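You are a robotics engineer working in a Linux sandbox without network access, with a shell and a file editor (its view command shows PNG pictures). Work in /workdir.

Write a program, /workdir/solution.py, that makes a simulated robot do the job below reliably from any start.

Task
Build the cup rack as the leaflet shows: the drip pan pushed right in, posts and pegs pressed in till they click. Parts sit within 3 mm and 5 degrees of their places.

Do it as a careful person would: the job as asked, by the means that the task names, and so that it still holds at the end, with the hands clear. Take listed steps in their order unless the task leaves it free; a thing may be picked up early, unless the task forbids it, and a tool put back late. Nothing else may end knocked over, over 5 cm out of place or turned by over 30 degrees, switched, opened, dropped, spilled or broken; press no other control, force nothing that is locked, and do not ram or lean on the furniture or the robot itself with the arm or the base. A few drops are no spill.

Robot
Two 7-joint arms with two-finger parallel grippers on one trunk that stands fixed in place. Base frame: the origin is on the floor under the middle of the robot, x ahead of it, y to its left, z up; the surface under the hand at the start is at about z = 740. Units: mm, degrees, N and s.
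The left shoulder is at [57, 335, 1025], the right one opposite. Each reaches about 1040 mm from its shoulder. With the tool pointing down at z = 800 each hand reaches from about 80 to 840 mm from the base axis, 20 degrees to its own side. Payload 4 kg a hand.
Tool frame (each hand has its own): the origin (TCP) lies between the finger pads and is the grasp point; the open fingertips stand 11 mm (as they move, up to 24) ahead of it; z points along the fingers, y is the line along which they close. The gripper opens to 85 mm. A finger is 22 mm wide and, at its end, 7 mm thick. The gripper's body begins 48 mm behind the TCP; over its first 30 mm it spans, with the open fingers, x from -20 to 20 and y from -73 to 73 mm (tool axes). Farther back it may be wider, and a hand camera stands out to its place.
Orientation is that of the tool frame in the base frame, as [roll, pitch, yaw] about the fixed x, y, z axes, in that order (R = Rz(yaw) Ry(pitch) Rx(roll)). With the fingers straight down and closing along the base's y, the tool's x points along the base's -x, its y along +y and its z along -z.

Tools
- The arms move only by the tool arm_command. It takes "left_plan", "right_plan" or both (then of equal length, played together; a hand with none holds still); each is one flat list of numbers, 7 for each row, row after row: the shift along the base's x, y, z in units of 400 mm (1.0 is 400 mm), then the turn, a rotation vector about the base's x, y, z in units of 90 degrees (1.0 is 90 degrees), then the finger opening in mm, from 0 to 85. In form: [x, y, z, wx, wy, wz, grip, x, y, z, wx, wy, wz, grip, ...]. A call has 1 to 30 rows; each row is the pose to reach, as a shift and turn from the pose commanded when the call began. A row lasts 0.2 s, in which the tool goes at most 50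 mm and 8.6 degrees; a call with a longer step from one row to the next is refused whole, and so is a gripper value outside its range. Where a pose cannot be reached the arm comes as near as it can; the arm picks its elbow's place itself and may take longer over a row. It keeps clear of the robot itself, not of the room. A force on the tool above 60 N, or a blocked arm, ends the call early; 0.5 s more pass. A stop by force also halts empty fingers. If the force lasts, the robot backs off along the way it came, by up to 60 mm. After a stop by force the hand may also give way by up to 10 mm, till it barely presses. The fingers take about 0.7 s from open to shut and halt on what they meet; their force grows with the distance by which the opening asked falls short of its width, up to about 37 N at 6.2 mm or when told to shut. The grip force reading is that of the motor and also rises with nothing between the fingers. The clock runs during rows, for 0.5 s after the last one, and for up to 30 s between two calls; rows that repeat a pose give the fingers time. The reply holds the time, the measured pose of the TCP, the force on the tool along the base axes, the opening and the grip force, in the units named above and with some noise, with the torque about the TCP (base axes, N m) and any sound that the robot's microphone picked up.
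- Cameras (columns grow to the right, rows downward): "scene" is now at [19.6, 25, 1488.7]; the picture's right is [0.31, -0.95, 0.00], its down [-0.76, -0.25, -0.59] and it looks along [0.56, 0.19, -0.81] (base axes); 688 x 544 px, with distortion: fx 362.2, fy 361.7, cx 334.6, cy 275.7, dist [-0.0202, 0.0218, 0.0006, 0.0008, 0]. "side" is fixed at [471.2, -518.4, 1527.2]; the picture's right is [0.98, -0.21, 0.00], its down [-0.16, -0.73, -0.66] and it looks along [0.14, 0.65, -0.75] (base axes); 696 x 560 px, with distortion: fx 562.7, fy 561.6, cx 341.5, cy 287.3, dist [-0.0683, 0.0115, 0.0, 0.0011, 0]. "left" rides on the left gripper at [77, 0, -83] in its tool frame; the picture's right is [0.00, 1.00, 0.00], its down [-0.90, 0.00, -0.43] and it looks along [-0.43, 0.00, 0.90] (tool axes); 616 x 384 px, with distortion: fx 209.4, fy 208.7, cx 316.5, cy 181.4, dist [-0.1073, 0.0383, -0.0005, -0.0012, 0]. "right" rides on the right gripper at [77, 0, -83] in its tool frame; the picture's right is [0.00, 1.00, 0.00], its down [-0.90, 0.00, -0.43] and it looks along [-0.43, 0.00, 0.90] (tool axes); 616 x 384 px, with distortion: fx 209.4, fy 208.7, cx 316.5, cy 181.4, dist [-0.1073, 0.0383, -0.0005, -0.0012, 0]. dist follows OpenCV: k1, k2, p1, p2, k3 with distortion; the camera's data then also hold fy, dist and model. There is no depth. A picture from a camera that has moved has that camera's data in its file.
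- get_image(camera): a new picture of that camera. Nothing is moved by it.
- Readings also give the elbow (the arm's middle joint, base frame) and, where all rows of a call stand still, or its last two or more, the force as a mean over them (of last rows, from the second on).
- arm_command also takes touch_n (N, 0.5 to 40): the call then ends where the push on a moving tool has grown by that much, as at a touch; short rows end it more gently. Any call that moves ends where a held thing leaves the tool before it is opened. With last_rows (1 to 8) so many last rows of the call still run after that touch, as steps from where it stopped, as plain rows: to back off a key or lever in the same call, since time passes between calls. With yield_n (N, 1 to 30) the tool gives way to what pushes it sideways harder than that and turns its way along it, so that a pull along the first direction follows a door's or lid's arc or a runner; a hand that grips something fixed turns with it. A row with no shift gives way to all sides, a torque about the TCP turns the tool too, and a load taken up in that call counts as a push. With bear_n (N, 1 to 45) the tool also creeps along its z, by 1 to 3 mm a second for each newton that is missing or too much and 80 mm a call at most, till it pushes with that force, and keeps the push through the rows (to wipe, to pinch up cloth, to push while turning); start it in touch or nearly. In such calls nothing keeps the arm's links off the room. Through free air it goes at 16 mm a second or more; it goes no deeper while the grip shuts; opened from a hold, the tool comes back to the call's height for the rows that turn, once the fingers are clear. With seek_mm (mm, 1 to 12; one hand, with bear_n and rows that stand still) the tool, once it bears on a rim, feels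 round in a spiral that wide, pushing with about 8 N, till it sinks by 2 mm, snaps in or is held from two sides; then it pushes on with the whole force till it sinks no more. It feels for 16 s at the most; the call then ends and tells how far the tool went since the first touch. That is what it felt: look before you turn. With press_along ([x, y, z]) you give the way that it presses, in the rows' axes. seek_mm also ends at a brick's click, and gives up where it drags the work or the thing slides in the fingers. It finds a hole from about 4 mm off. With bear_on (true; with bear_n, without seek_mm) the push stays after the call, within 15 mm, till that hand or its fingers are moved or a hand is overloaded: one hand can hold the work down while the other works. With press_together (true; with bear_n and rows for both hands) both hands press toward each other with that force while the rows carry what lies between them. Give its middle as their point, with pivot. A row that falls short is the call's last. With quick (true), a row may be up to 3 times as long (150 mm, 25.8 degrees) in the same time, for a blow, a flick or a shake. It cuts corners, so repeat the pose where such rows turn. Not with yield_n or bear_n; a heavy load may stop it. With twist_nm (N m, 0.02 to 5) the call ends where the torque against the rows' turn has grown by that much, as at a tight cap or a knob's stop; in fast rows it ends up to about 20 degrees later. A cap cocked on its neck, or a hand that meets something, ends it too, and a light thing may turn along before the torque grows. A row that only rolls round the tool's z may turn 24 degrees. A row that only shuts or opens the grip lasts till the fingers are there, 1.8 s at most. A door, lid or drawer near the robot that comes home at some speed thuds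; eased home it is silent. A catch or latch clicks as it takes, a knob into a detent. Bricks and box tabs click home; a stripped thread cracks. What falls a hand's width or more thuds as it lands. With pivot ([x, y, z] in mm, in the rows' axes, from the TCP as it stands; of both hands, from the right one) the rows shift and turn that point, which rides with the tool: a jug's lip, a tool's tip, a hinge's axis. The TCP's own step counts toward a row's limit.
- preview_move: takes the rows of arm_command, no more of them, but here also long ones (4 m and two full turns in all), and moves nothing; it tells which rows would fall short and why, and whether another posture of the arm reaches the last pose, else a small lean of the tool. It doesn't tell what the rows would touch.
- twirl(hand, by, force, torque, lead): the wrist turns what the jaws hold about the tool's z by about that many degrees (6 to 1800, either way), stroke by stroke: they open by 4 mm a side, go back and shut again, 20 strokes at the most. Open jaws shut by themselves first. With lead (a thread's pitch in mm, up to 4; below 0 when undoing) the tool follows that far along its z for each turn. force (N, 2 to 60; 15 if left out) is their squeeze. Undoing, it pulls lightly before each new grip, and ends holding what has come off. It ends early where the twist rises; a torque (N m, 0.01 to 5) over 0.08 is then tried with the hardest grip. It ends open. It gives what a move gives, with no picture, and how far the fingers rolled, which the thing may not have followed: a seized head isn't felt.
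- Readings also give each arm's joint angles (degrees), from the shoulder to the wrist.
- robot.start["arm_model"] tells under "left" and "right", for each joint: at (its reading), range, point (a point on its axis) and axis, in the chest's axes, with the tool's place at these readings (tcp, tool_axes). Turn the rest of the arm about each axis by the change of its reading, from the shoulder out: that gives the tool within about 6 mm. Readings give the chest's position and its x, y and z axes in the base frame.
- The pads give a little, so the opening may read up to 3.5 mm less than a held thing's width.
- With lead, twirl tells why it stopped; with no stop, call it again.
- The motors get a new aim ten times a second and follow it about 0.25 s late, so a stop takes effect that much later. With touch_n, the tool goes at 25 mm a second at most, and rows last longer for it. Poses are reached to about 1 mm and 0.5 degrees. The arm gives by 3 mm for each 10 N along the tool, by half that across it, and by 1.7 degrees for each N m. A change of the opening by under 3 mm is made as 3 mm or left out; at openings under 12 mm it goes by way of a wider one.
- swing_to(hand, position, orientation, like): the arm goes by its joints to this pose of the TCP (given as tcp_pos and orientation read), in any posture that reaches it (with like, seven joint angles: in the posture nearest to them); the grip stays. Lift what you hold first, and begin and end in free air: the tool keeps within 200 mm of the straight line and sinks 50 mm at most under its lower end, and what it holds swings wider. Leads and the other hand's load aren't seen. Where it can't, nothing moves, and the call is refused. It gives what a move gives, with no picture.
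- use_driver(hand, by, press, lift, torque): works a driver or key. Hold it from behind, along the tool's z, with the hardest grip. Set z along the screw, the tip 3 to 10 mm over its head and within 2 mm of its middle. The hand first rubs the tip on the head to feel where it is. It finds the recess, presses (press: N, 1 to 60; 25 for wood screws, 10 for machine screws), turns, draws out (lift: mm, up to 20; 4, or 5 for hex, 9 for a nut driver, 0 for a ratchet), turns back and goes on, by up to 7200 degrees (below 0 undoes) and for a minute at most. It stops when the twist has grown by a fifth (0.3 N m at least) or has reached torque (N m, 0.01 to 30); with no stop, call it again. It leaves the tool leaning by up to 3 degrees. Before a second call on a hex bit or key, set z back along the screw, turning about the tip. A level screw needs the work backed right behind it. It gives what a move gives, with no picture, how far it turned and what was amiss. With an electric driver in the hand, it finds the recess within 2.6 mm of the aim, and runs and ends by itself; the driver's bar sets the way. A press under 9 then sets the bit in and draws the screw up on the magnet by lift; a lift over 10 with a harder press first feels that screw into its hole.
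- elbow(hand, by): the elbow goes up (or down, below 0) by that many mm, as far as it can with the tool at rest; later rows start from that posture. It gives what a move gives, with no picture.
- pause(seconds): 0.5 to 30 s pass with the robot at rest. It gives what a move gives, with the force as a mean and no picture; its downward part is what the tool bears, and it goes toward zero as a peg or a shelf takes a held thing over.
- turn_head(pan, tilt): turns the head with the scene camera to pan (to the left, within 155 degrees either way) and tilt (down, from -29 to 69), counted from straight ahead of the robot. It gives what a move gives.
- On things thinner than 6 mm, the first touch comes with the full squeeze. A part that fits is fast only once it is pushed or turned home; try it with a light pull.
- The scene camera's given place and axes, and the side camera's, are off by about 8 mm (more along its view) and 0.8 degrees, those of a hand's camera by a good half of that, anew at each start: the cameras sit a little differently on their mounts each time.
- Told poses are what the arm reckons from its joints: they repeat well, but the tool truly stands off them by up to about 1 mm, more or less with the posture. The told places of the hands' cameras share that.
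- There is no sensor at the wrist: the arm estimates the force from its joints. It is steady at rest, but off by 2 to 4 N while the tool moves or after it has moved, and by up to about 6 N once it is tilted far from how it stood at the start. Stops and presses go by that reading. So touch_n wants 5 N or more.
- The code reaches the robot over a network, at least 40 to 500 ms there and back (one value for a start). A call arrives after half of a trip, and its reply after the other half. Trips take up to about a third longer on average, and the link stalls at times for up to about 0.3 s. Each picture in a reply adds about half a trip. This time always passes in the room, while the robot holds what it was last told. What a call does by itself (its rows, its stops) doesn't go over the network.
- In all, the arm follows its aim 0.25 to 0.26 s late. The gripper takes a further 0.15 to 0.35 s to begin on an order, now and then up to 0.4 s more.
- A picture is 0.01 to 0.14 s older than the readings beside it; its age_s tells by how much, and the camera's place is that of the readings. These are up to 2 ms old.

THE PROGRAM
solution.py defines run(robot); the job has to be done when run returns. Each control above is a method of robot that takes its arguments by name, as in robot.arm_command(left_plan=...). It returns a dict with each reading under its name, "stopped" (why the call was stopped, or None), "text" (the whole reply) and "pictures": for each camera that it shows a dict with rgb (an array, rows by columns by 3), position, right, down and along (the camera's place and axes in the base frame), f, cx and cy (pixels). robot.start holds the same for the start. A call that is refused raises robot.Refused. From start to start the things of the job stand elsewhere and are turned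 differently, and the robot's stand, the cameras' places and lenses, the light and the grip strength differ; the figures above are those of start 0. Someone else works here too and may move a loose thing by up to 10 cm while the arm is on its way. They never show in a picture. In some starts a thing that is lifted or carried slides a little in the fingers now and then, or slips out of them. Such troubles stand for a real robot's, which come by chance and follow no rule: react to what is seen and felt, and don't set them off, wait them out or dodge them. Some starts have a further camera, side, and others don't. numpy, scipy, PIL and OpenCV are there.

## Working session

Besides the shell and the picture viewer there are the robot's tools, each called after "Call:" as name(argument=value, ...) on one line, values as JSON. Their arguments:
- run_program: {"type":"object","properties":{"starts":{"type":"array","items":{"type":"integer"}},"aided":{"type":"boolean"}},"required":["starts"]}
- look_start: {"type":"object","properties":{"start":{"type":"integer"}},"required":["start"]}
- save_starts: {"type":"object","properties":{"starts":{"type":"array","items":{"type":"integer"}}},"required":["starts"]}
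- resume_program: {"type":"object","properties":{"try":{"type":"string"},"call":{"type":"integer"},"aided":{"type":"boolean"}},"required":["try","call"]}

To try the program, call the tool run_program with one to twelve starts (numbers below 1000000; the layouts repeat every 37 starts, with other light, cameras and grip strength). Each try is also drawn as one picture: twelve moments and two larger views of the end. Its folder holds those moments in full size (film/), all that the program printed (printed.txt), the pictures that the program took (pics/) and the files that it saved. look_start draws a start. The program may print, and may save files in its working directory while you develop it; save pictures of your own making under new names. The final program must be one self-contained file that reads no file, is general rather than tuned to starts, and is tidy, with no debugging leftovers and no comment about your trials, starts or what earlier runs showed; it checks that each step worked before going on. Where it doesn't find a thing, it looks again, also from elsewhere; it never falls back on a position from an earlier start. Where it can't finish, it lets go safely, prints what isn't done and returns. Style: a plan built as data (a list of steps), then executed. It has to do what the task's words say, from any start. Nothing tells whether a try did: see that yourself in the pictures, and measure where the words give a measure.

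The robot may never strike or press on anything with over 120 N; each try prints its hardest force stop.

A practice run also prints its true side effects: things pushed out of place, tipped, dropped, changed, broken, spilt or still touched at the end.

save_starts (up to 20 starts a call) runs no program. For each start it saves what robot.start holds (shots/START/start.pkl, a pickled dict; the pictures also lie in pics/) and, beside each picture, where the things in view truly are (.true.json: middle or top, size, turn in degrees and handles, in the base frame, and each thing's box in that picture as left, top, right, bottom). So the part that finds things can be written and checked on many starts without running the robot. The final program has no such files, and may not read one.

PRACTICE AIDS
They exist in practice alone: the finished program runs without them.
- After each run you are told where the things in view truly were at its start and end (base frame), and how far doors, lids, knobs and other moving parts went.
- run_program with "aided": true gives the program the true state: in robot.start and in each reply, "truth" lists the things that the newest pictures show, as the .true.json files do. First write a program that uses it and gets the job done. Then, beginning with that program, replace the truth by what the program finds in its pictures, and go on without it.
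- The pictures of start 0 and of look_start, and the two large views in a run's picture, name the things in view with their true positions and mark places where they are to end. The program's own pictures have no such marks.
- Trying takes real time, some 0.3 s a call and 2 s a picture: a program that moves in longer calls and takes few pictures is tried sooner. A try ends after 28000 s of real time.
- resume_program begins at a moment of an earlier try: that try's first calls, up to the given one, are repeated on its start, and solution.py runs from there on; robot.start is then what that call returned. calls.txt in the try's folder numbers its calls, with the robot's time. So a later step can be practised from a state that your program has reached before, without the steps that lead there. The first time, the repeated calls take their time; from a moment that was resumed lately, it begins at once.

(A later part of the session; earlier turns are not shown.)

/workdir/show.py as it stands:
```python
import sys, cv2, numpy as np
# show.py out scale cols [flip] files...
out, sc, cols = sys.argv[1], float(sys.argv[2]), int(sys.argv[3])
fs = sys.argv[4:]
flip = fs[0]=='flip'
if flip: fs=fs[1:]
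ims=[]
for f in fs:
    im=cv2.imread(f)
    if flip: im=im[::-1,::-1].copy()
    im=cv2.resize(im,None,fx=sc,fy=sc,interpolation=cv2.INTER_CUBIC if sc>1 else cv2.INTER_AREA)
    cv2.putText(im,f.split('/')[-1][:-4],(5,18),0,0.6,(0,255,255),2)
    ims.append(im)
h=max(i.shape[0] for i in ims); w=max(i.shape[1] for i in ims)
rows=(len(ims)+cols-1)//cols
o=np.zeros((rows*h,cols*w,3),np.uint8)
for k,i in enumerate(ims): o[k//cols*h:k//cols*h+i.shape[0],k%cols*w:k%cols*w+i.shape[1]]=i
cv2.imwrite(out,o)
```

```bash
cd /workdir; grep -E "^look|off by|fall|short" runs/005_start0/printed.txt | cut -c1-220; ls runs/005_start0/pics/*.png | xargs -n1 basename | tr '\n' ' '
```

```text
look left [553, 250, 780] 0 0 [579. 250. 880.] [-22.1, 53.5, -61.8, 82.7, 47.9, 72.4, 135.5] [579.2, 250.2, 879.7] [-179.9, 0.0, -179.8]
look left [553, 250, 780] 45 0 [572. 269. 880.] [-21.4, 48.2, -52.7, 84.9, 40.2, 67.1, 97.1] [571.6, 268.3, 880.3] [179.8, 0.0, -135.1]
look left [553, 250, 780] 135 0 [534. 269. 880.] [-12.4, 36.7, -31.1, 93.7, 21.8, 55.7, 18.6] [534.0, 267.8, 879.9] [-180.0, -0.2, -44.8]
look left [553, 250, 780] 225 0 [534. 231. 880.] [6.7, 33.6, -7.6, 93.1, 5.2, 53.4, -61.3] [534.5, 230.8, 880.0] [179.8, -0.1, 45.2]
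look left [553, 250, 780] 315 0 [572. 231. 880.] [20.3, 37.7, 16.0, 85.7, -11.5, 58.0, -136.3] [571.7, 231.9, 880.3] [179.9, 0.1, 134.9]
look left [553, 250, 765] 315 35 [528. 275. 862.] [-39.5, 35.1, -38.6, 122.5, -43.2, 10.2, -83.2] [527.6, 275.1, 862.4] [179.8, 34.9, 135.0]
look left [553, 250, 765] 285 35 [544. 285. 862.] [-35.8, 41.7, -30.1, 102.7, -24.2, 40.7, -73.5] [542.8, 284.2, 862.3] [179.7, 35.0, 104.6]
look left [553, 250, 765] 45 35 [506. 203. 888.] [3.4, 43.4, -53.9, 109.8, 74.2, 75.6, 40.9] [505.9, 202.6, 887.3] [179.8, 35.1, -135.1]
look left [553, 250, 765] 0 35 [486. 250. 888.] [-29.8, 34.7, -66.1, 135.4, 103.2, 44.9, 66.0] [486.3, 249.6, 888.1] [179.7, 34.8, 179.9]
look left [572, 607, 755] 0 0 [606. 607. 826.] [-52.2, 72.1, -74.2, 63.5, 67.0, 84.6, 172.3] [606.5, 606.6, 826.6] [179.9, 0.0, 180.0]
look left [572, 607, 755] 90 0 [572. 641. 826.] [-56.1, 66.1, -63.1, 67.1, 56.8, 77.3, 88.5] [572.5, 641.6, 825.8] [179.8, 0.1, -89.8]
look left [572, 607, 755] 180 0 [538. 607. 826.] [-54.1, 54.8, -47.1, 79.8, 41.8, 63.6, 0.3] [537.7, 606.9, 825.9] [179.9, 0.0, 0.2]
look left [572, 607, 755] 270 0 [572. 573. 826.] [-39.0, 49.8, -26.0, 76.8, 23.0, 58.5, -81.0] [572.4, 572.2, 827.1] [179.9, 0.1, 90.1]
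look left [572, 607, 755] 0 35 [552. 607. 839.] [-13.0, 43.1, 42.7, 112.2, 87.5, -48.9, 117.7] [551.4, 606.8, 839.1] [-179.9, 34.9, 179.9]
  off by [-65.9   8.3  -0.3] : 0.0
  off by [-65.4   8.3   0.8] nt angles: [-69.3, 15.3, -73.4, 90.0, 14.7, 85.6, 175.4]
look left [807, 556, 755] 20 0 [838. 567. 831.] [-8.9, 76.3, 70.9, 25.0, 109.5, -87.3, 17.1] [772.6, 575.6, 831.9] [-178.9, 8.0, -164.5]
  off by [-66.    8.1  -0.3] : 0.1
look left [807, 556, 755] 110 0 [796. 587. 831.] [-6.8, 77.8, 79.1, 25.3, 112.3, -93.1, -73.1] [729.7, 595.1, 830.8] [-178.9, 7.8, -74.5]
  off by [-65.   15.1  -0.8] e: 0.1
look left [807, 556, 755] 200 0 [776. 545. 831.] [-16.1, 80.3, 91.5, 2.2, 92.3, -106.6, -161.4] [711.0, 559.8, 830.3] [-179.0, 7.5, 0.6]
  off by [-106.    33.    -0.3] e: 0.1
look left [807, 556, 755] 290 0 [818. 525. 831.] [-16.0, 80.2, 93.5, 2.4, 89.8, -106.5, -165.7] [712.3, 558.0, 830.8] [-178.9, 7.1, 4.8]
  off by [-93.3  22.9  -7.7] e: 0.1
  off by [-93.   21.8  -7.7] : 0.1
  off by [-93.2  22.8  -7. ] : 0.1
look left [807, 556, 755] 0 35 [771. 556. 852.] [2.6, 78.4, 95.0, 59.9, 90.2, -97.4, 69.7] [677.9, 578.8, 845.1] [-180.0, 7.8, 167.6]
  off by [-93.7  22.4  -7. ] : 0.0
  off by [-89.7  77.2  -6.6] : 0.1
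  off by [-90.2  77.3  -7.2] ight_joint angles: [-69.3, 15.3, -73.4, 90.0, 14.7, 85.6, 175.4]
look left [718, 361, 760] 0 0 [760. 361. 802.] [1.2, 78.1, 61.1, 27.3, 126.2, -105.0, 35.1] [670.1, 438.3, 795.1] [-174.4, -16.9, 167.2]
  off by [-89.6  77.1  -7.1] : 0.1
look left [718, 361, 760] 90 0 [718. 403. 802.] [2.0, 67.5, 61.7, 68.9, 111.2, -88.3, -19.7] [628.4, 480.4, 795.2] [-174.5, -17.0, -102.8]
  off by [-89.9  77.6  -6.4] : 0.1
  off by [-90.9  77.7  -6.7] right_joint angles: [-69.3, 15.3, -73.4, 90.0, 14.7, 85.6, 175.4]
  off by [-90.9  78.1  -7.9] : 0.0
look left [718, 361, 760] 0 30 [719. 361. 832.] [17.4, 52.7, 55.6, 91.1, 119.4, -56.8, 69.8] [628.3, 439.1, 823.9] [179.2, 12.5, 167.7]
  off by [-89.8  77.2  -7.1] right_joint angles: [-69.4, 15.3, -73.4, 90.0, 14.7, 85.6, 175.4]
look right [602, -128, 830] 0 0 [ 626. -128.  940.] [-0.1, 53.3, -50.6, 57.8, 38.4, 83.7, 139.1] [625.4, -128.7, 940.0] [180.0, -0.2, -179.9]
  off by [ 6.7 -9.  -0.2]  as the arm can: row 8 (row 8: joint 6, 7 at its end (1 is at the shoulder); short by 1.0 mm and 4.0 degrees)
look right [602, -128, 830] 90 0 [ 602. -104.  940.] [-1.4, 80.7, -116.3, 61.3, 94.5, 117.3, 175.4] [608.7, -113.3, 939.6] [-179.9, 0.2, -123.7]
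  off by [30.4 14.6 -0.2]  as the arm can: row 1 (row 1: joint 6, 7 at its end (1 is at the shoulder); short by 2.0 mm and 7.0 degrees)
look right [602, -128, 830] 180 0 [ 578. -128.  940.] [-1.4, 80.7, -116.3, 61.3, 94.5, 117.3, 175.4] [608.7, -113.4, 939.6] [-179.9, 0.2, -123.7]
  off by [ 6.  37.9  0. ]  as the arm can: row 1 (row 1: joint 6, 7 at its end (1 is at the shoulder); short by 3.0 mm and 7.0 degrees)
look right [602, -128, 830] 270 0 [ 602. -152.  940.] [-1.6, 80.7, -116.3, 61.6, 94.4, 117.3, 175.7] [608.0, -113.8, 939.8] [-179.9, 0.2, -123.2]
  off by [ 3.8 38.5 -1. ] : 0.0
  off by [12.4 34.6 -0.1] r as the arm can: row 7 (row 7: joint 6 at its end (1 is at the shoulder); short by 1.0 mm and 6.0 degrees)
  off by [12.5 33.9  0.1] right_joint angles: [-3.4, 46.5, -36.4, 63.7, 6.1, 76.0, 75.9]
  off by [12.7 33.9  0. ] e: 0.0
  off by [12.5 34.1  0.2] e: 0.0
look right [602, -128, 830] 0 35 [ 558. -128.  934.] [22.3, 27.9, -3.9, 95.4, 4.1, 37.2, -17.3] [570.9, -93.9, 933.7] [-175.6, -19.2, 10.2]
  off by [12.6 34.1 -0.2] e: 0.1
  off by [13.3 34.   0.1] ight_joint angles: [16.0, 43.1, -8.8, 63.9, -7.5, 86.0, -13.1]
  off by [12.6 34.6 -0.6] e: 0.3
look right [470, -120, 748] 0 0 [ 507. -120.  810.] [15.9, 52.4, -8.4, 73.4, -7.1, 67.9, -9.8] [519.6, -85.4, 809.0] [-169.7, 15.7, 10.1]
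  off by [17.7 33.8  7.1] int angles: [29.1, 65.4, -13.7, 49.4, 9.0, 83.8, 19.3]
look right [479, -68, 748] 50 0 [509. -33. 776.] [29.1, 65.4, -13.7, 49.4, 9.0, 83.8, 19.3] [526.5, 1.3, 783.0] [-170.1, 15.0, 59.7]
  off by [12.8 33.9 -0.8] e: 0.0
  off by [12.8 34.2 -1. ] : 0.0
  off by [13.5 34.6 -0.1] : 0.0
look right [488, 34, 800] 0 0 [516.  34. 848.] [29.1, 60.6, -9.7, 47.1, -7.7, 82.6, -24.3] [529.5, 68.6, 848.1] [-169.5, 15.7, 10.1]
  off by [12.8 34.1 -0.5] : 0.1
look right [488, 34, 800] 80 0 [493.  62. 848.] [43.6, 72.0, -10.8, 21.3, 13.1, 105.5, 41.7] [505.7, 95.7, 847.7] [-169.7, 15.5, 90.3]
  off by [12.8 33.9 -1.9] : 0.1
  off by [12.8 34.  -0.6] ce: 0.0
  off by [12.8 34.5 -0.3] ce: 0.0
look right [488, 34, 790] 0 35 [483.  34. 862.] [50.3, 37.5, 6.3, 93.2, 6.9, 31.7, -40.2] [495.8, 68.5, 861.4] [-175.9, -18.9, 10.3]
  off by [12.9 34.1  0.1] ce: 0.0
  off by [-69.2  65.3  -0.5] as the arm can: row 5 (row 5: joint 4 at its end (1 is at the shoulder); short by 11.0 mm and 1.0 degrees)
  off by [-69.2  65.4  -0.5] : 0.1
look right [724, -65, 750] 0 0 [734. -65. 908.] [24.5, 66.1, 0.8, 20.8, -10.1, 95.2, -15.6] [665.1, 0.4, 907.5] [-171.5, 4.4, 9.6]
  off by [-69.1  65.7  -1.2] ight_joint angles: [24.4, 70.3, 0.8, 3.5, -10.6, 107.9, -18.0]
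  off by [-60.   54.8  -0.7]  as the arm can: row 1 (row 1: joint 4 at its end (1 is at the shoulder); short by 1.0 mm and 4.0 degrees)
  off by [-60.9  55.2  -0.7] e: 0.1
look right [724, -65, 750] 90 0 [724. -55. 908.] [24.5, 65.8, 0.2, 21.5, -9.4, 95.0, -11.8] [663.1, 0.5, 907.3] [-171.4, 4.0, 13.5]
  off by [-60.3  55.2  -1.8] 
  off by [-51.8  64.8  -1.3]  as the arm can: row 1 (row 1: joint 4 at its end (1 is at the shoulder); short by 1.0 mm and 3.0 degrees)
  off by [-52.4  64.6  -2.3] ce: 0.0
look right [724, -65, 750] 180 0 [714. -65. 908.] [24.6, 66.2, 0.4, 20.9, -9.5, 95.7, -8.0] [661.3, -0.4, 905.7] [-171.4, 3.9, 17.5]
  off by [-51.7  64.7  -1.9] e: 0.1
  off by [-63.   73.5  -1.6]  as the arm can: row 1 (row 1: joint 4 at its end (1 is at the shoulder); short by 2.0 mm and 5.0 degrees)
  off by [-63.4  74.   -1. ] ce: 0.0
look right [724, -65, 750] 270 0 [724. -75. 908.] [24.6, 66.3, 0.4, 20.5, -9.3, 96.2, -5.1] [660.6, -1.3, 907.0] [-171.4, 3.7, 20.4]
  off by [-63.   73.6  -3.1] ce: 0.0
  off by [-63.   73.8  -1.3]  0.0
  off by [-63.3  74.2  -2.4] : 0.0
  off by [-97.  117.2  -2.2] ar as the arm can: row 1 (row 1: joint 7 at its end (1 is at the shoulder); short by 4.0 mm and 7.0 degrees)
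  off by [-97.  117.7  -2.2] : 0.0
look right [775, -207, 800] 0 0 [ 827. -207.  855.] [37.4, 71.8, 65.6, 33.9, -52.4, 87.0, -167.7] [729.6, -89.3, 852.5] [-171.5, 3.6, -160.6]
  off by [-97.5 117.6  -1.7]  0.1
  off by [-97.5 117.8  -1.9]  0.1
  off by [-96.9 118.1  -2.2] : 0.1
look right [775, -207, 800] 90 0 [ 775. -155.  855.] [43.4, 60.8, 51.2, 57.8, -50.5, 71.4, -70.1] [678.1, -37.3, 852.5] [-171.4, 3.7, -70.5]
  off by [-96.8 116.9  -1.9]  0.0
  off by [-96.8 117.9  -2. ] : 0.1
  off by [-96.9 117.2  -2.5] : 0.0
look right [775, -207, 800] 180 0 [ 723. -207.  855.] [33.0, 56.7, 35.3, 58.3, -37.5, 79.1, 18.7] [626.5, -89.8, 852.2] [-171.6, 3.6, 19.3]
  off by [-97.2 117.4  -1.9] : 0.1
  off by [-96.8 117.7  -2.1] : 0.1
  off by [-97.4 117.9  -2.5] e: 0.2
look right [775, -207, 800] 270 0 [ 775. -259.  855.] [25.7, 65.5, 27.8, 34.6, -20.5, 91.3, 98.7] [677.6, -140.7, 852.2] [-171.5, 3.5, 109.4]
  off by [-97.4 117.7  -2.2] right_joint angles: [22.2, 64.6, 26.6, 17.2, -19.8, 107.9, 95.8]
  off by [-96.9  98.5  -2.6] s the arm can: row 1 (row 1: joint 4, 6 at its end (1 is at the shoulder); short by 1.0 mm and 3.0 degrees)
  off by [-96.9  98.5  -2.7] : 0.2
  off by [-96.5  99.2  -3. ] ight_joint angles: [27.8, 63.0, 46.3, 43.6, -48.9, 90.9, 14.1]
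look right [775, -207, 790] 83 30 [ 773. -220.  876.] [27.8, 63.0, 46.3, 43.6, -48.9, 90.9, 14.1] [676.9, -120.7, 872.9] [-170.2, 4.2, 11.8]
  off by [-97.2  99.1  -2.9] e: 0.2
  off by [-97.   98.3  -3.8]  0.0
  off by [-96.7  97.7  -2.8] : 0.1
look right [775, -207, 790] 110 30 [ 779. -219.  876.] [24.2, 67.7, 44.4, 29.7, -46.3, 99.1, 33.9] [682.8, -121.5, 873.1] [-170.1, 4.0, 38.6]
000_left.png 000_right.png 000_scene.png 000_side.png 003_left.png 006_left.png 008_left.png 011_left.png 013_left.png 016_left.png 018_left.png 024_left.png 027_left.png 031_left.png 034_left.png 036_left.png 039_left.png 044_left.png 049_left.png 051_left.png 054_left.png 056_left.png 061_left.png 066_left.png 068_left.png 073_left.png 078_right.png 081_right.png 083_right.png 085_right.png 093_right.png 097_right.png 100_right.png 104_right.png 107_right.png 111_right.png 116_right.png 120_right.png 125_right.png 129_right.png 137_right.png 141_right.png 146_right.png 150_right.png 156_right.png 160_right.png 
```

```bash
cd /workdir; P=runs/005_start0/pics; python3 show.py v/a.png 1.6 2 flip $P/{003,006,013,016,018,024}_left.png;  python3 show.py v/b.png 1.6 2 flip $P/{031,034,044,049,051,066}_left.png
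```

```text
(no output)
```

View /workdir/v/a.png

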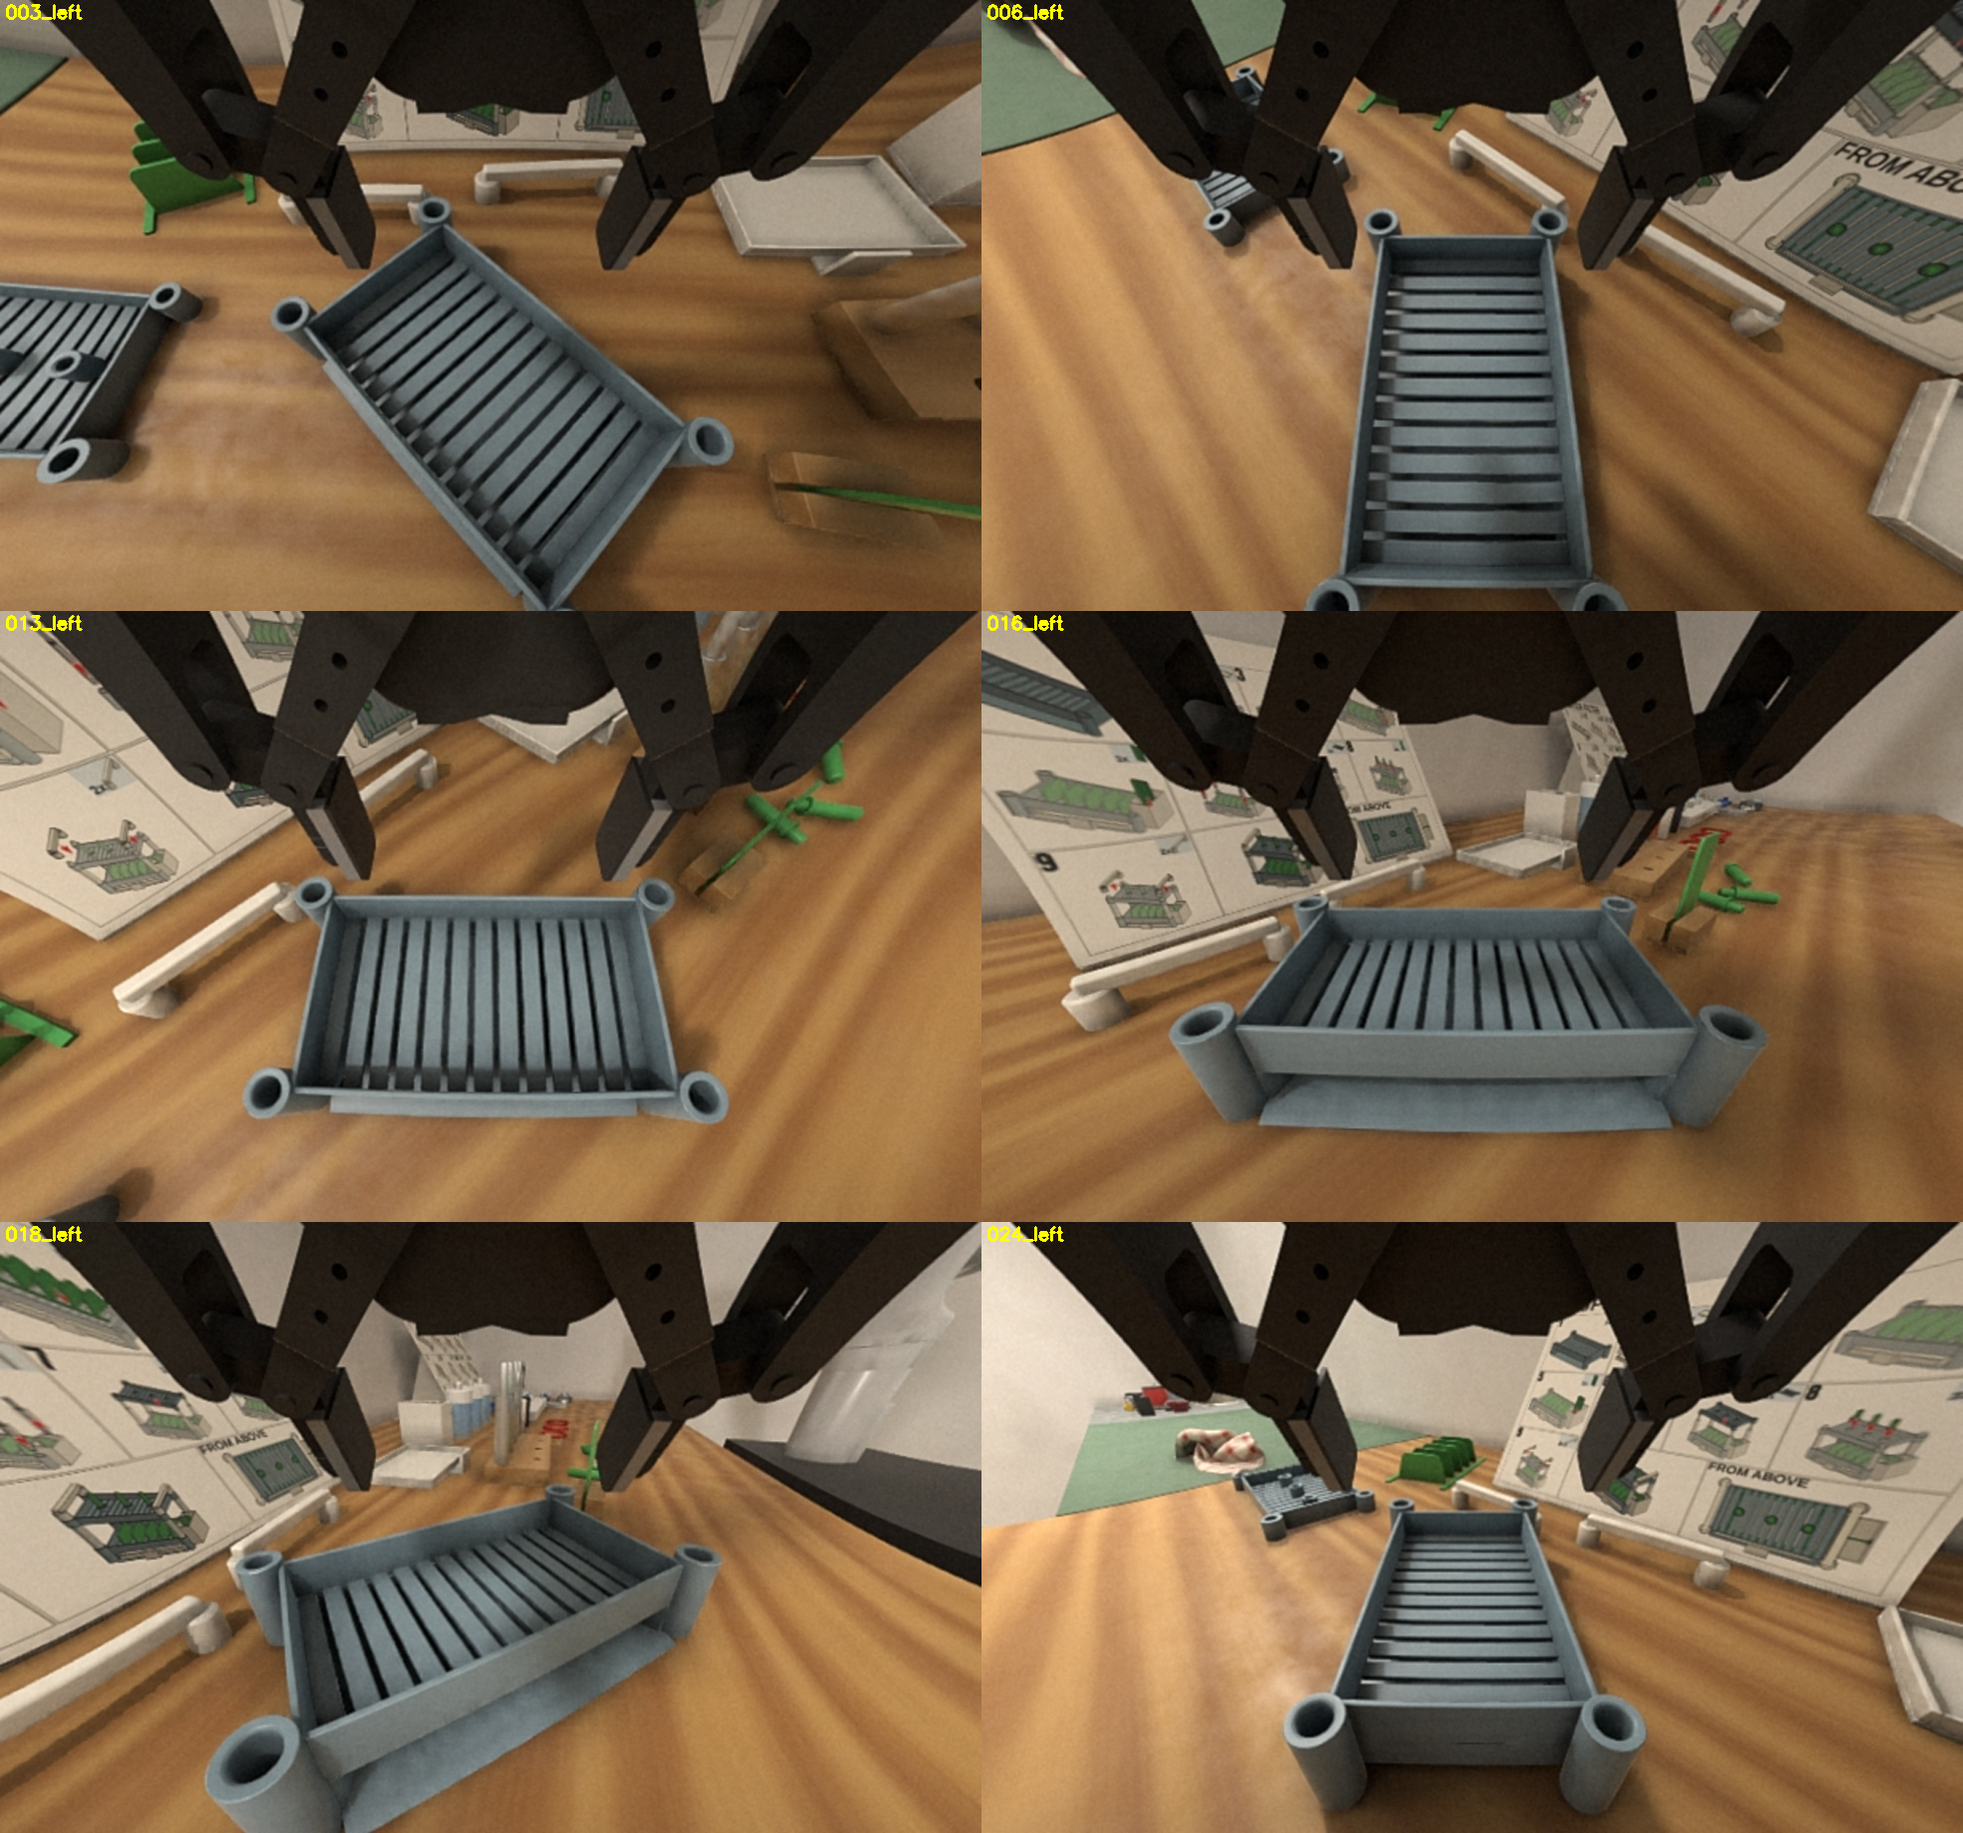

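View /workdir/v/b.png

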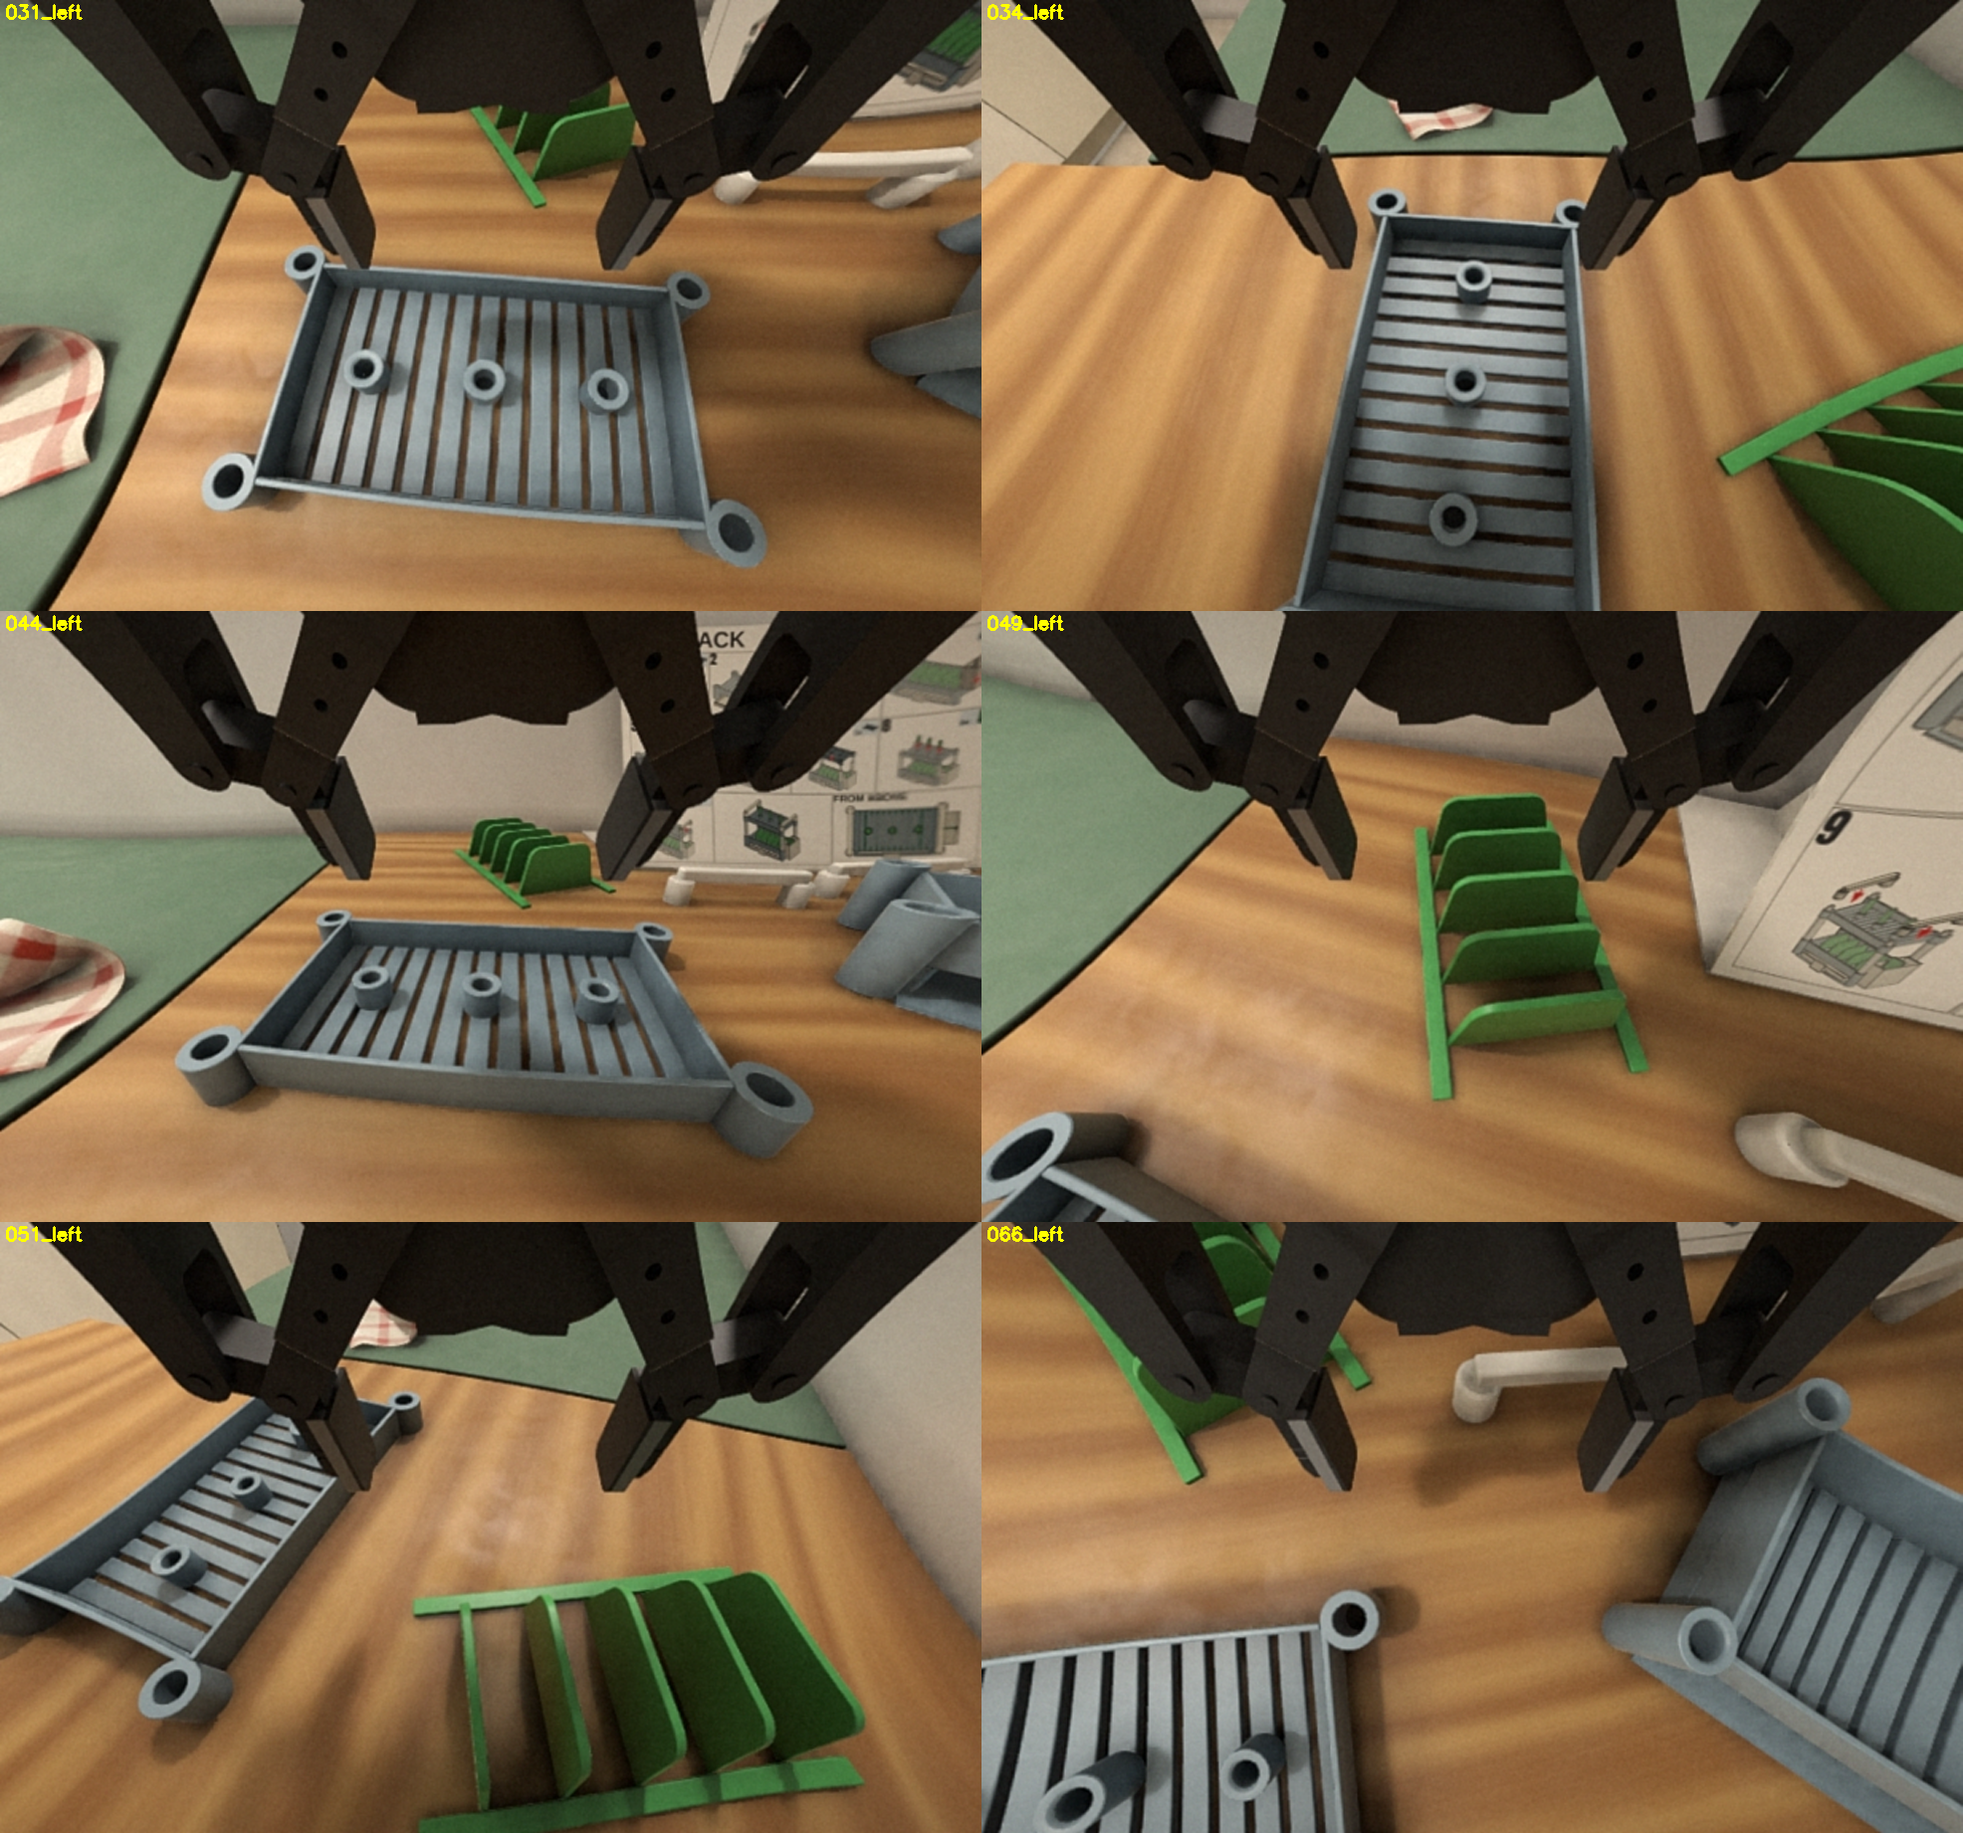

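```bash
cd /workdir; cat > kin0.py <<'E'
import numpy as np, cv2, time
from scipy.spatial.transform import Rotation as Rot

def rpy(o): return Rot.from_euler('xyz', o, degrees=True).as_matrix()
def rotv(w): return cv2.Rodrigues(np.radians(np.asarray(w, float)))[0]
def logr(R): return Rot.from_matrix(R).as_rotvec(degrees=True)
def rz(a): return rotv([0, 0, a])
def ry(a): return rotv([0, a, 0])
def rx(a): return rotv([a, 0, 0])
DOWN = np.diag([-1., 1., -1.])
CAM_P = np.array([77., 0, -83.5])
CAM_R = np.array([[0,1,0],[-0.903,0,-0.43],[-0.43,0,0.903]]).T

class Chain:
    def __init__(s, start, side):
        m = start['arm_model'][side]
        s.sign = 1 if side == 'left' else -1
        s.q0 = np.array(m['at']); s.lo, s.hi = np.array(m['range']).T
        s.pt = np.array(m['point']) + start['chest position']
        s.ax = np.array(m['axis']); s.ax /= np.linalg.norm(s.ax, axis=1, keepdims=True)
        s.p0 = np.array(m['tcp']) + start['chest position']
        s.R0 = Rot.from_matrix(np.array(m['tool_axes']).T).as_matrix()
    def fk(s, q):
        R, t = np.eye(3), np.zeros(3); pts, axs = np.zeros((7, 3)), np.zeros((7, 3))
        for i in range(7):
            pts[i], axs[i] = R @ s.pt[i] + t, R @ s.ax[i]
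            R = R @ rotv(s.ax[i]*(q[i]-s.q0[i])); t = pts[i] - R @ s.pt[i]
        return R @ s.p0 + t, R @ s.R0, pts, axs
    def ik(s, p, R, q, pref=None):
        q = np.array(q, float)
        for it in range(60):
            fp, fR, pts, axs = s.fk(q)
            e = np.r_[(p - fp)/300, np.radians(logr(R @ fR.T))]
            J = np.vstack([np.cross(axs, fp - pts).T/300, axs.T])
            Ji = J.T @ np.linalg.inv(J @ J.T + 1e-3*np.eye(6))
            dq = np.degrees(Ji @ e)
            if pref is not None and it < 40:
                dq += (np.eye(7) - Ji @ J) @ ((pref - q)*[1, 0, 1, 0, 0, 0, 0])*0.3
            q = np.clip(q + dq*min(1, 20/max(abs(dq).max(), 1e-9)), s.lo+3, s.hi-3)
        return q, np.linalg.norm(e)*300

class Arm:
    def __init__(s, robot, name):
        s.robot, s.name = robot, name
        s.last = robot.start; s.chain = Chain(robot.start, name)
        s.p, s.R = s.meas(); s.g = 85; s.yaw = 0
    def meas(s):
        return np.array(s.last[s.name+'_tcp_pos'], float), rpy(s.last[s.name+'_orientation'])
    @property
    def q(s): return np.array(s.last[s.name+'_joint angles'])
    def move(s, p=None, R=None, g=None, step=40, astep=8, hold=0, **kw):
        p = s.p if p is None else np.array(p, float); R = s.R if R is None else R; g = s.g if g is None else g
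        while True:
            d = p - s.p; w = logr(R @ s.R.T)
            n = int(max(1, np.ceil(np.linalg.norm(d)/step), np.ceil(np.linalg.norm(w)/astep)))
            m = min(n, 30-hold)
            rows = [[*(d*k/n/400), *(w*k/n/90), g] for k in range(1, m+1)]
            rows += [rows[-1]]*(hold if m == n else 0)
            s.last = s.robot.arm_command(**{s.name+'_plan': [float(v) for r in rows for v in r]}, **kw)
            s.p = s.p + d*m/n; s.R = rotv(w*m/n) @ s.R; s.g = g
            odd = [k for k in s.last if 'near as' in k or 'short' in k]
            if s.last['stopped'] or odd:
                print('STOP', s.last['stopped'], [(k, s.last[k]) for k in odd]); s.p, s.R = s.meas(); return False
            if m == n: break
        return True
    def swing(s, p, R, j7=None):
        best = None
        for j in (-120, 0, 120):
            pref = np.array([-20*s.chain.sign*1, 45, -30, 80, 20, 70, j], float)
            pref[0] = -20 if s.name == 'left' else -20
            q, e = s.chain.ik(np.array(p, float), R, pref, pref)
            if best is None or e < best[1] - 0.1: best = q, e
        if best[1] > 1: print('no ik', p, best); return False
        try:
            s.last = s.robot.swing_to(hand=s.name, position=[float(v) for v in p], orientation=Rot.from_matrix(R).as_euler('xyz', degrees=True).tolist(), like=best[0].tolist())
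        except s.robot.Refused as ex:
            print('refused', ex); return False
        s.p, s.R = np.array(p, float), R
        print('swing', best[0].round(), s.q, s.last['time'], (s.meas()[0]-s.p).round(1), s.last['stopped'])
        return True
    def view(s, tgt, yaw, dist, pitch=0, off=0):
        R = rz(yaw) @ ry(-pitch) @ DOWN
        d = R @ CAM_R @ np.array([0, -np.sin(np.radians(off)), np.cos(np.radians(off))])
        return np.array(tgt) - d*dist - R @ CAM_P, R
    def look(s, tgt, yaw, dist, pitch=0, off=0, safe=1000):
        p, R = s.view(tgt, yaw, dist, pitch, off)
        s.move([s.p[0], s.p[1], max(s.p[2], safe)])
        if s.swing([p[0], p[1], max(p[2], safe)], R) and s.move(p):
            s.robot.get_image(camera=s.name)
            print('look', s.name, tgt, yaw, pitch, p.round(), s.q)
E
cat > prog.py <<'E'
def run(robot):
    t0 = time.time()
    L, Rr = Arm(robot, 'left'), Arm(robot, 'right')
    L.move([300, 500, 1050])
    for y in (0, -90, -180, -270):
        Rr.look([602, -128, 830], y, 200, 0, 10)
    Rr.look([602, -128, 830], 0, 200, 35, 10)
    Rr.look([602, -158, 830], 0, 160, 45, 10)
    Rr.look([470, -120, 748], 0, 150, 0, 10)
    Rr.look([473, -195, 748], -76, 120, 0, 10)
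    Rr.look([488, 34, 800], 0, 140, 0, 5)
    Rr.look([488, 34, 800], -90, 140, 0, 5)
    Rr.look([488, 34, 790], 0, 150, 35, 10)
    for y in (-90, -180, -270):
        Rr.look([700, -65, 750], y, 250, 0, 10)
    for y in (-90, -180, -270):
        Rr.look([755, -207, 800], y, 160, 0, 20)
    Rr.look([775, -207, 790], 83, 170, 30, 10)
    Rr.look([775, -207, 790], 50, 170, 30, 10)
    Rr.look([700, -65, 750], 80, 210, 30, 10)
    Rr.move([400, -400, 1050])
    L.look([718, 361, 760], 180, 130, 0, 10)
    L.look([718, 361, 760], 270, 130, 0, 10)
    L.look([718, 361, 760], 20, 150, 25, 10)
    L.look([700, -65, 755], -70, 200, 40, 10)
    L.move([500, 200, 1000])
    for d in ([0.3,0,0],[0.3,0,0],[-0.3,0,0],[-0.3,0,0],[0,1,0],[0,-1,0],[0,0,0.5],[0,0,-0.5],[0,0,0],[0,0,0],[5,0,0],[0,0,0]):
        L.move(L.p + d); print(d, (L.meas()[0]-L.p).round(2), logr(L.meas()[1] @ L.R.T).round(2), L.last['left_contact_force'])
    print('real', time.time()-t0)
E
cat kin0.py prog.py > solution.py
```

```text
(no output)
```

Call:
run_program(starts=[0])

```text
start 0: the program ran to its end; ended at 203 s after 93 calls; force stops 0; side effects: none; picture: runs/006_start0/film.png
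truly, at the start (base frame, mm): cup rack base middle [553.0, 250.0, 768.0], turned -135.0 degrees; drip pan middle [724.0, -65.0, 755.0], turned -90.0 degrees; saucer comb middle [807.0, 556.0, 763.0], turned 22.0 degrees; chopstick holder middle [775.0, -207.0, 780.0], turned 83.0 degrees; divider middle [488.0, 34.0, 789.0], turned -97.0 degrees; upper tier middle [572.0, 607.0, 752.0], turned 85.0 degrees; carrying bar middle [718.0, 361.0, 757.0], turned 178.0 degrees; carrying bar middle [746.0, 188.0, 757.0], turned 5.0 degrees; rack post middle [599.0, -38.0, 816.0], turned 93.0 degrees; rack post middle [602.0, -98.0, 816.0], turned 93.0 degrees; rack post middle [605.0, -158.0, 816.0], turned 93.0 degrees; rack post middle [609.0, -218.0, 816.0], turned 93.0 degrees; cup peg middle [479.0, -68.0, 748.0], turned 54.0 degrees; cup peg middle [451.0, -114.0, 748.0], turned 139.0 degrees; cup peg middle [473.0, -195.0, 748.0], turned -166.0 degrees; post block middle [582.0, -129.0, 752.0], turned -87.0 degrees
truly, at the end (base frame, mm): cup rack base middle [553.0, 250.0, 768.0], turned -135.0 degrees; drip pan middle [724.0, -65.0, 755.0], turned -90.0 degrees; saucer comb middle [807.0, 556.0, 763.0], turned 22.0 degrees; chopstick holder middle [775.0, -207.0, 780.0], turned 83.0 degrees; divider middle [488.0, 34.0, 789.0], turned -97.0 degrees; upper tier middle [572.0, 607.0, 752.0], turned 85.0 degrees; carrying bar middle [718.0, 361.0, 757.0], turned 178.0 degrees; carrying bar middle [746.0, 188.0, 757.0], turned 5.0 degrees; rack post middle [599.0, -38.0, 816.0], turned 93.0 degrees; rack post middle [602.0, -98.0, 816.0], turned 93.0 degrees; rack post middle [605.0, -158.0, 816.0], turned 93.0 degrees; rack post middle [609.0, -218.0, 816.0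], turned 93.0 degrees; cup peg middle [479.0, -68.0, 748.0], turned 54.0 degrees; cup peg middle [451.0, -114.0, 748.0], turned 139.0 degrees; cup peg middle [473.0, -195.0, 748.0], turned -166.0 degrees; slotted block middle [488.0, 34.0, 752.0], turned -97.0 degrees
, np.float64(-145.23578200237787), 1000] (array([ 19.49263059,  81.49976426, -20.40851935,   5.        ,
        24.58713865, 114.        , -93.49571518]), np.float64(248.10576541399357))
no ik [np.float64(773.444814743957), np.float64(-219.66596748489255), 1000] (array([  -3.44934284,   71.41303804,  -29.11995504,    5.        ,
         -1.88190019,  104.94456649, -102.5516158 ]), np.float64(48.65442381154493))
swing [ -13.   49.  -32.   54.    3.   60. -136.] [ -14.1   49.1  -34.2   53.8    4.9   60.1 -136.3] 128.8 [ 0.  -0.6  0.5] None
look right [775, -207, 790] 50 30 [ 767. -217.  875.] [ -15.6   55.9  -33.8   65.2    6.8   43.3 -133.7]
swing [  -7.   50.  -34.   53.   -2.   70. -114.] [  -7.4   49.7  -36.6   53.6    0.3   69.  -115.1] 133.6 [-0.5  0.6  0.2] None
look right [700, -65, 750] 80 30 [ 693. -106.  863.] [  -8.4   57.2  -34.1   65.3   -0.2   51.8 -109.1]
swing [-14.  49. -32.  45.  24.  91.  -8.] [-14.2  49.4 -33.3  44.6  24.5  91.1  -8.4] 148.7 [0.  0.2 0.1] None
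look left [718, 361, 760] 180 0 [676. 361. 802.] [-15.6  58.3 -28.5  64.1  26.8  63.7 -13. ]
swing [ -5.  58. -32.  25.  27. 100. -98.] [ -4.5  57.8 -28.8  24.5  24.4 100.2 -97.4] 157.2 [ 0.3 -0.1  0.3] None
look left [718, 361, 760] 270 0 [718. 319. 802.] [  -9.1   63.8  -28.4   50.6   26.9   70.7 -104. ]
swing [-16.  39. -32.  71.  37.  56. 137.] [-15.9  39.1 -33.   70.5  38.1  56.9 136.8] 173.1 [ 0.1 -0.4  0.1] None
look left [718, 361, 760] 20 25 [725. 364. 831.] [-11.6  48.8 -22.8  83.7  48.9  34.9 122. ]
swing [  -2.   47.  -37.   66.   -5.   46. -127.] [  -0.2   46.1  -34.4   66.3   -7.8   46.3 -125. ] 190.2 [0.  0.5 0.3] None
look left [700, -65, 755] -70 40 [682. -16. 854.] [  -2.    57.4  -36.    76.1   -6.6   28.1 -117.8]
[0.3, 0, 0] [-0.3  0.   0.1] [ 0.  0. -0.] [-1.2, -1.5, -0.5]
[0.3, 0, 0] [-0.6  0.   0.1] [ 0.  0. -0.] [-0.9, -1.5, -0.3]
[-0.3, 0, 0] [-0.3  0.   0.1] [ 0.  0. -0.] [-1.3, -1.4, -0.2]
[-0.3, 0, 0] [0.  0.  0.1] [ 0.  0. -0.] [-1.4, -1.3, -0.5]
[0, 1, 0] [-0.5  0.   0.2] [ 0.  0. -0.] [-0.9, -1.4, -0.2]
[0, -1, 0] [-0.1  0.2 -0.1] [ 0.  0. -0.] [-0.5, -1.6, -0.7]
[0, 0, 0.5] [-0.1  0.3 -0.5] [ 0.  0. -0.] [-0.5, -1.6, -0.5]
[0, 0, -0.5] [-0.1  0.3 -0.1] [ 0.  0. -0.] [-0.6, -1.5, -0.7]
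[0, 0, 0] [-0.1  0.2 -0.1] [ 0.  0. -0.] [-0.6, -1.7, -0.6]
[0, 0, 0] [-0.1  0.2  0. ] [ 0.  0. -0.] [-0.7, -1.7, -0.7]
[5, 0, 0] [-0.1 -0.3 -0.1] [-0.03  0.07 -0.06] [-1.4, -1.6, 0.1]
[0, 0, 0] [-0.2 -0.2  0. ] [ 0.  0. -0.] [-1.5, -1.6, 0.3]
real 150.00924491882324
```

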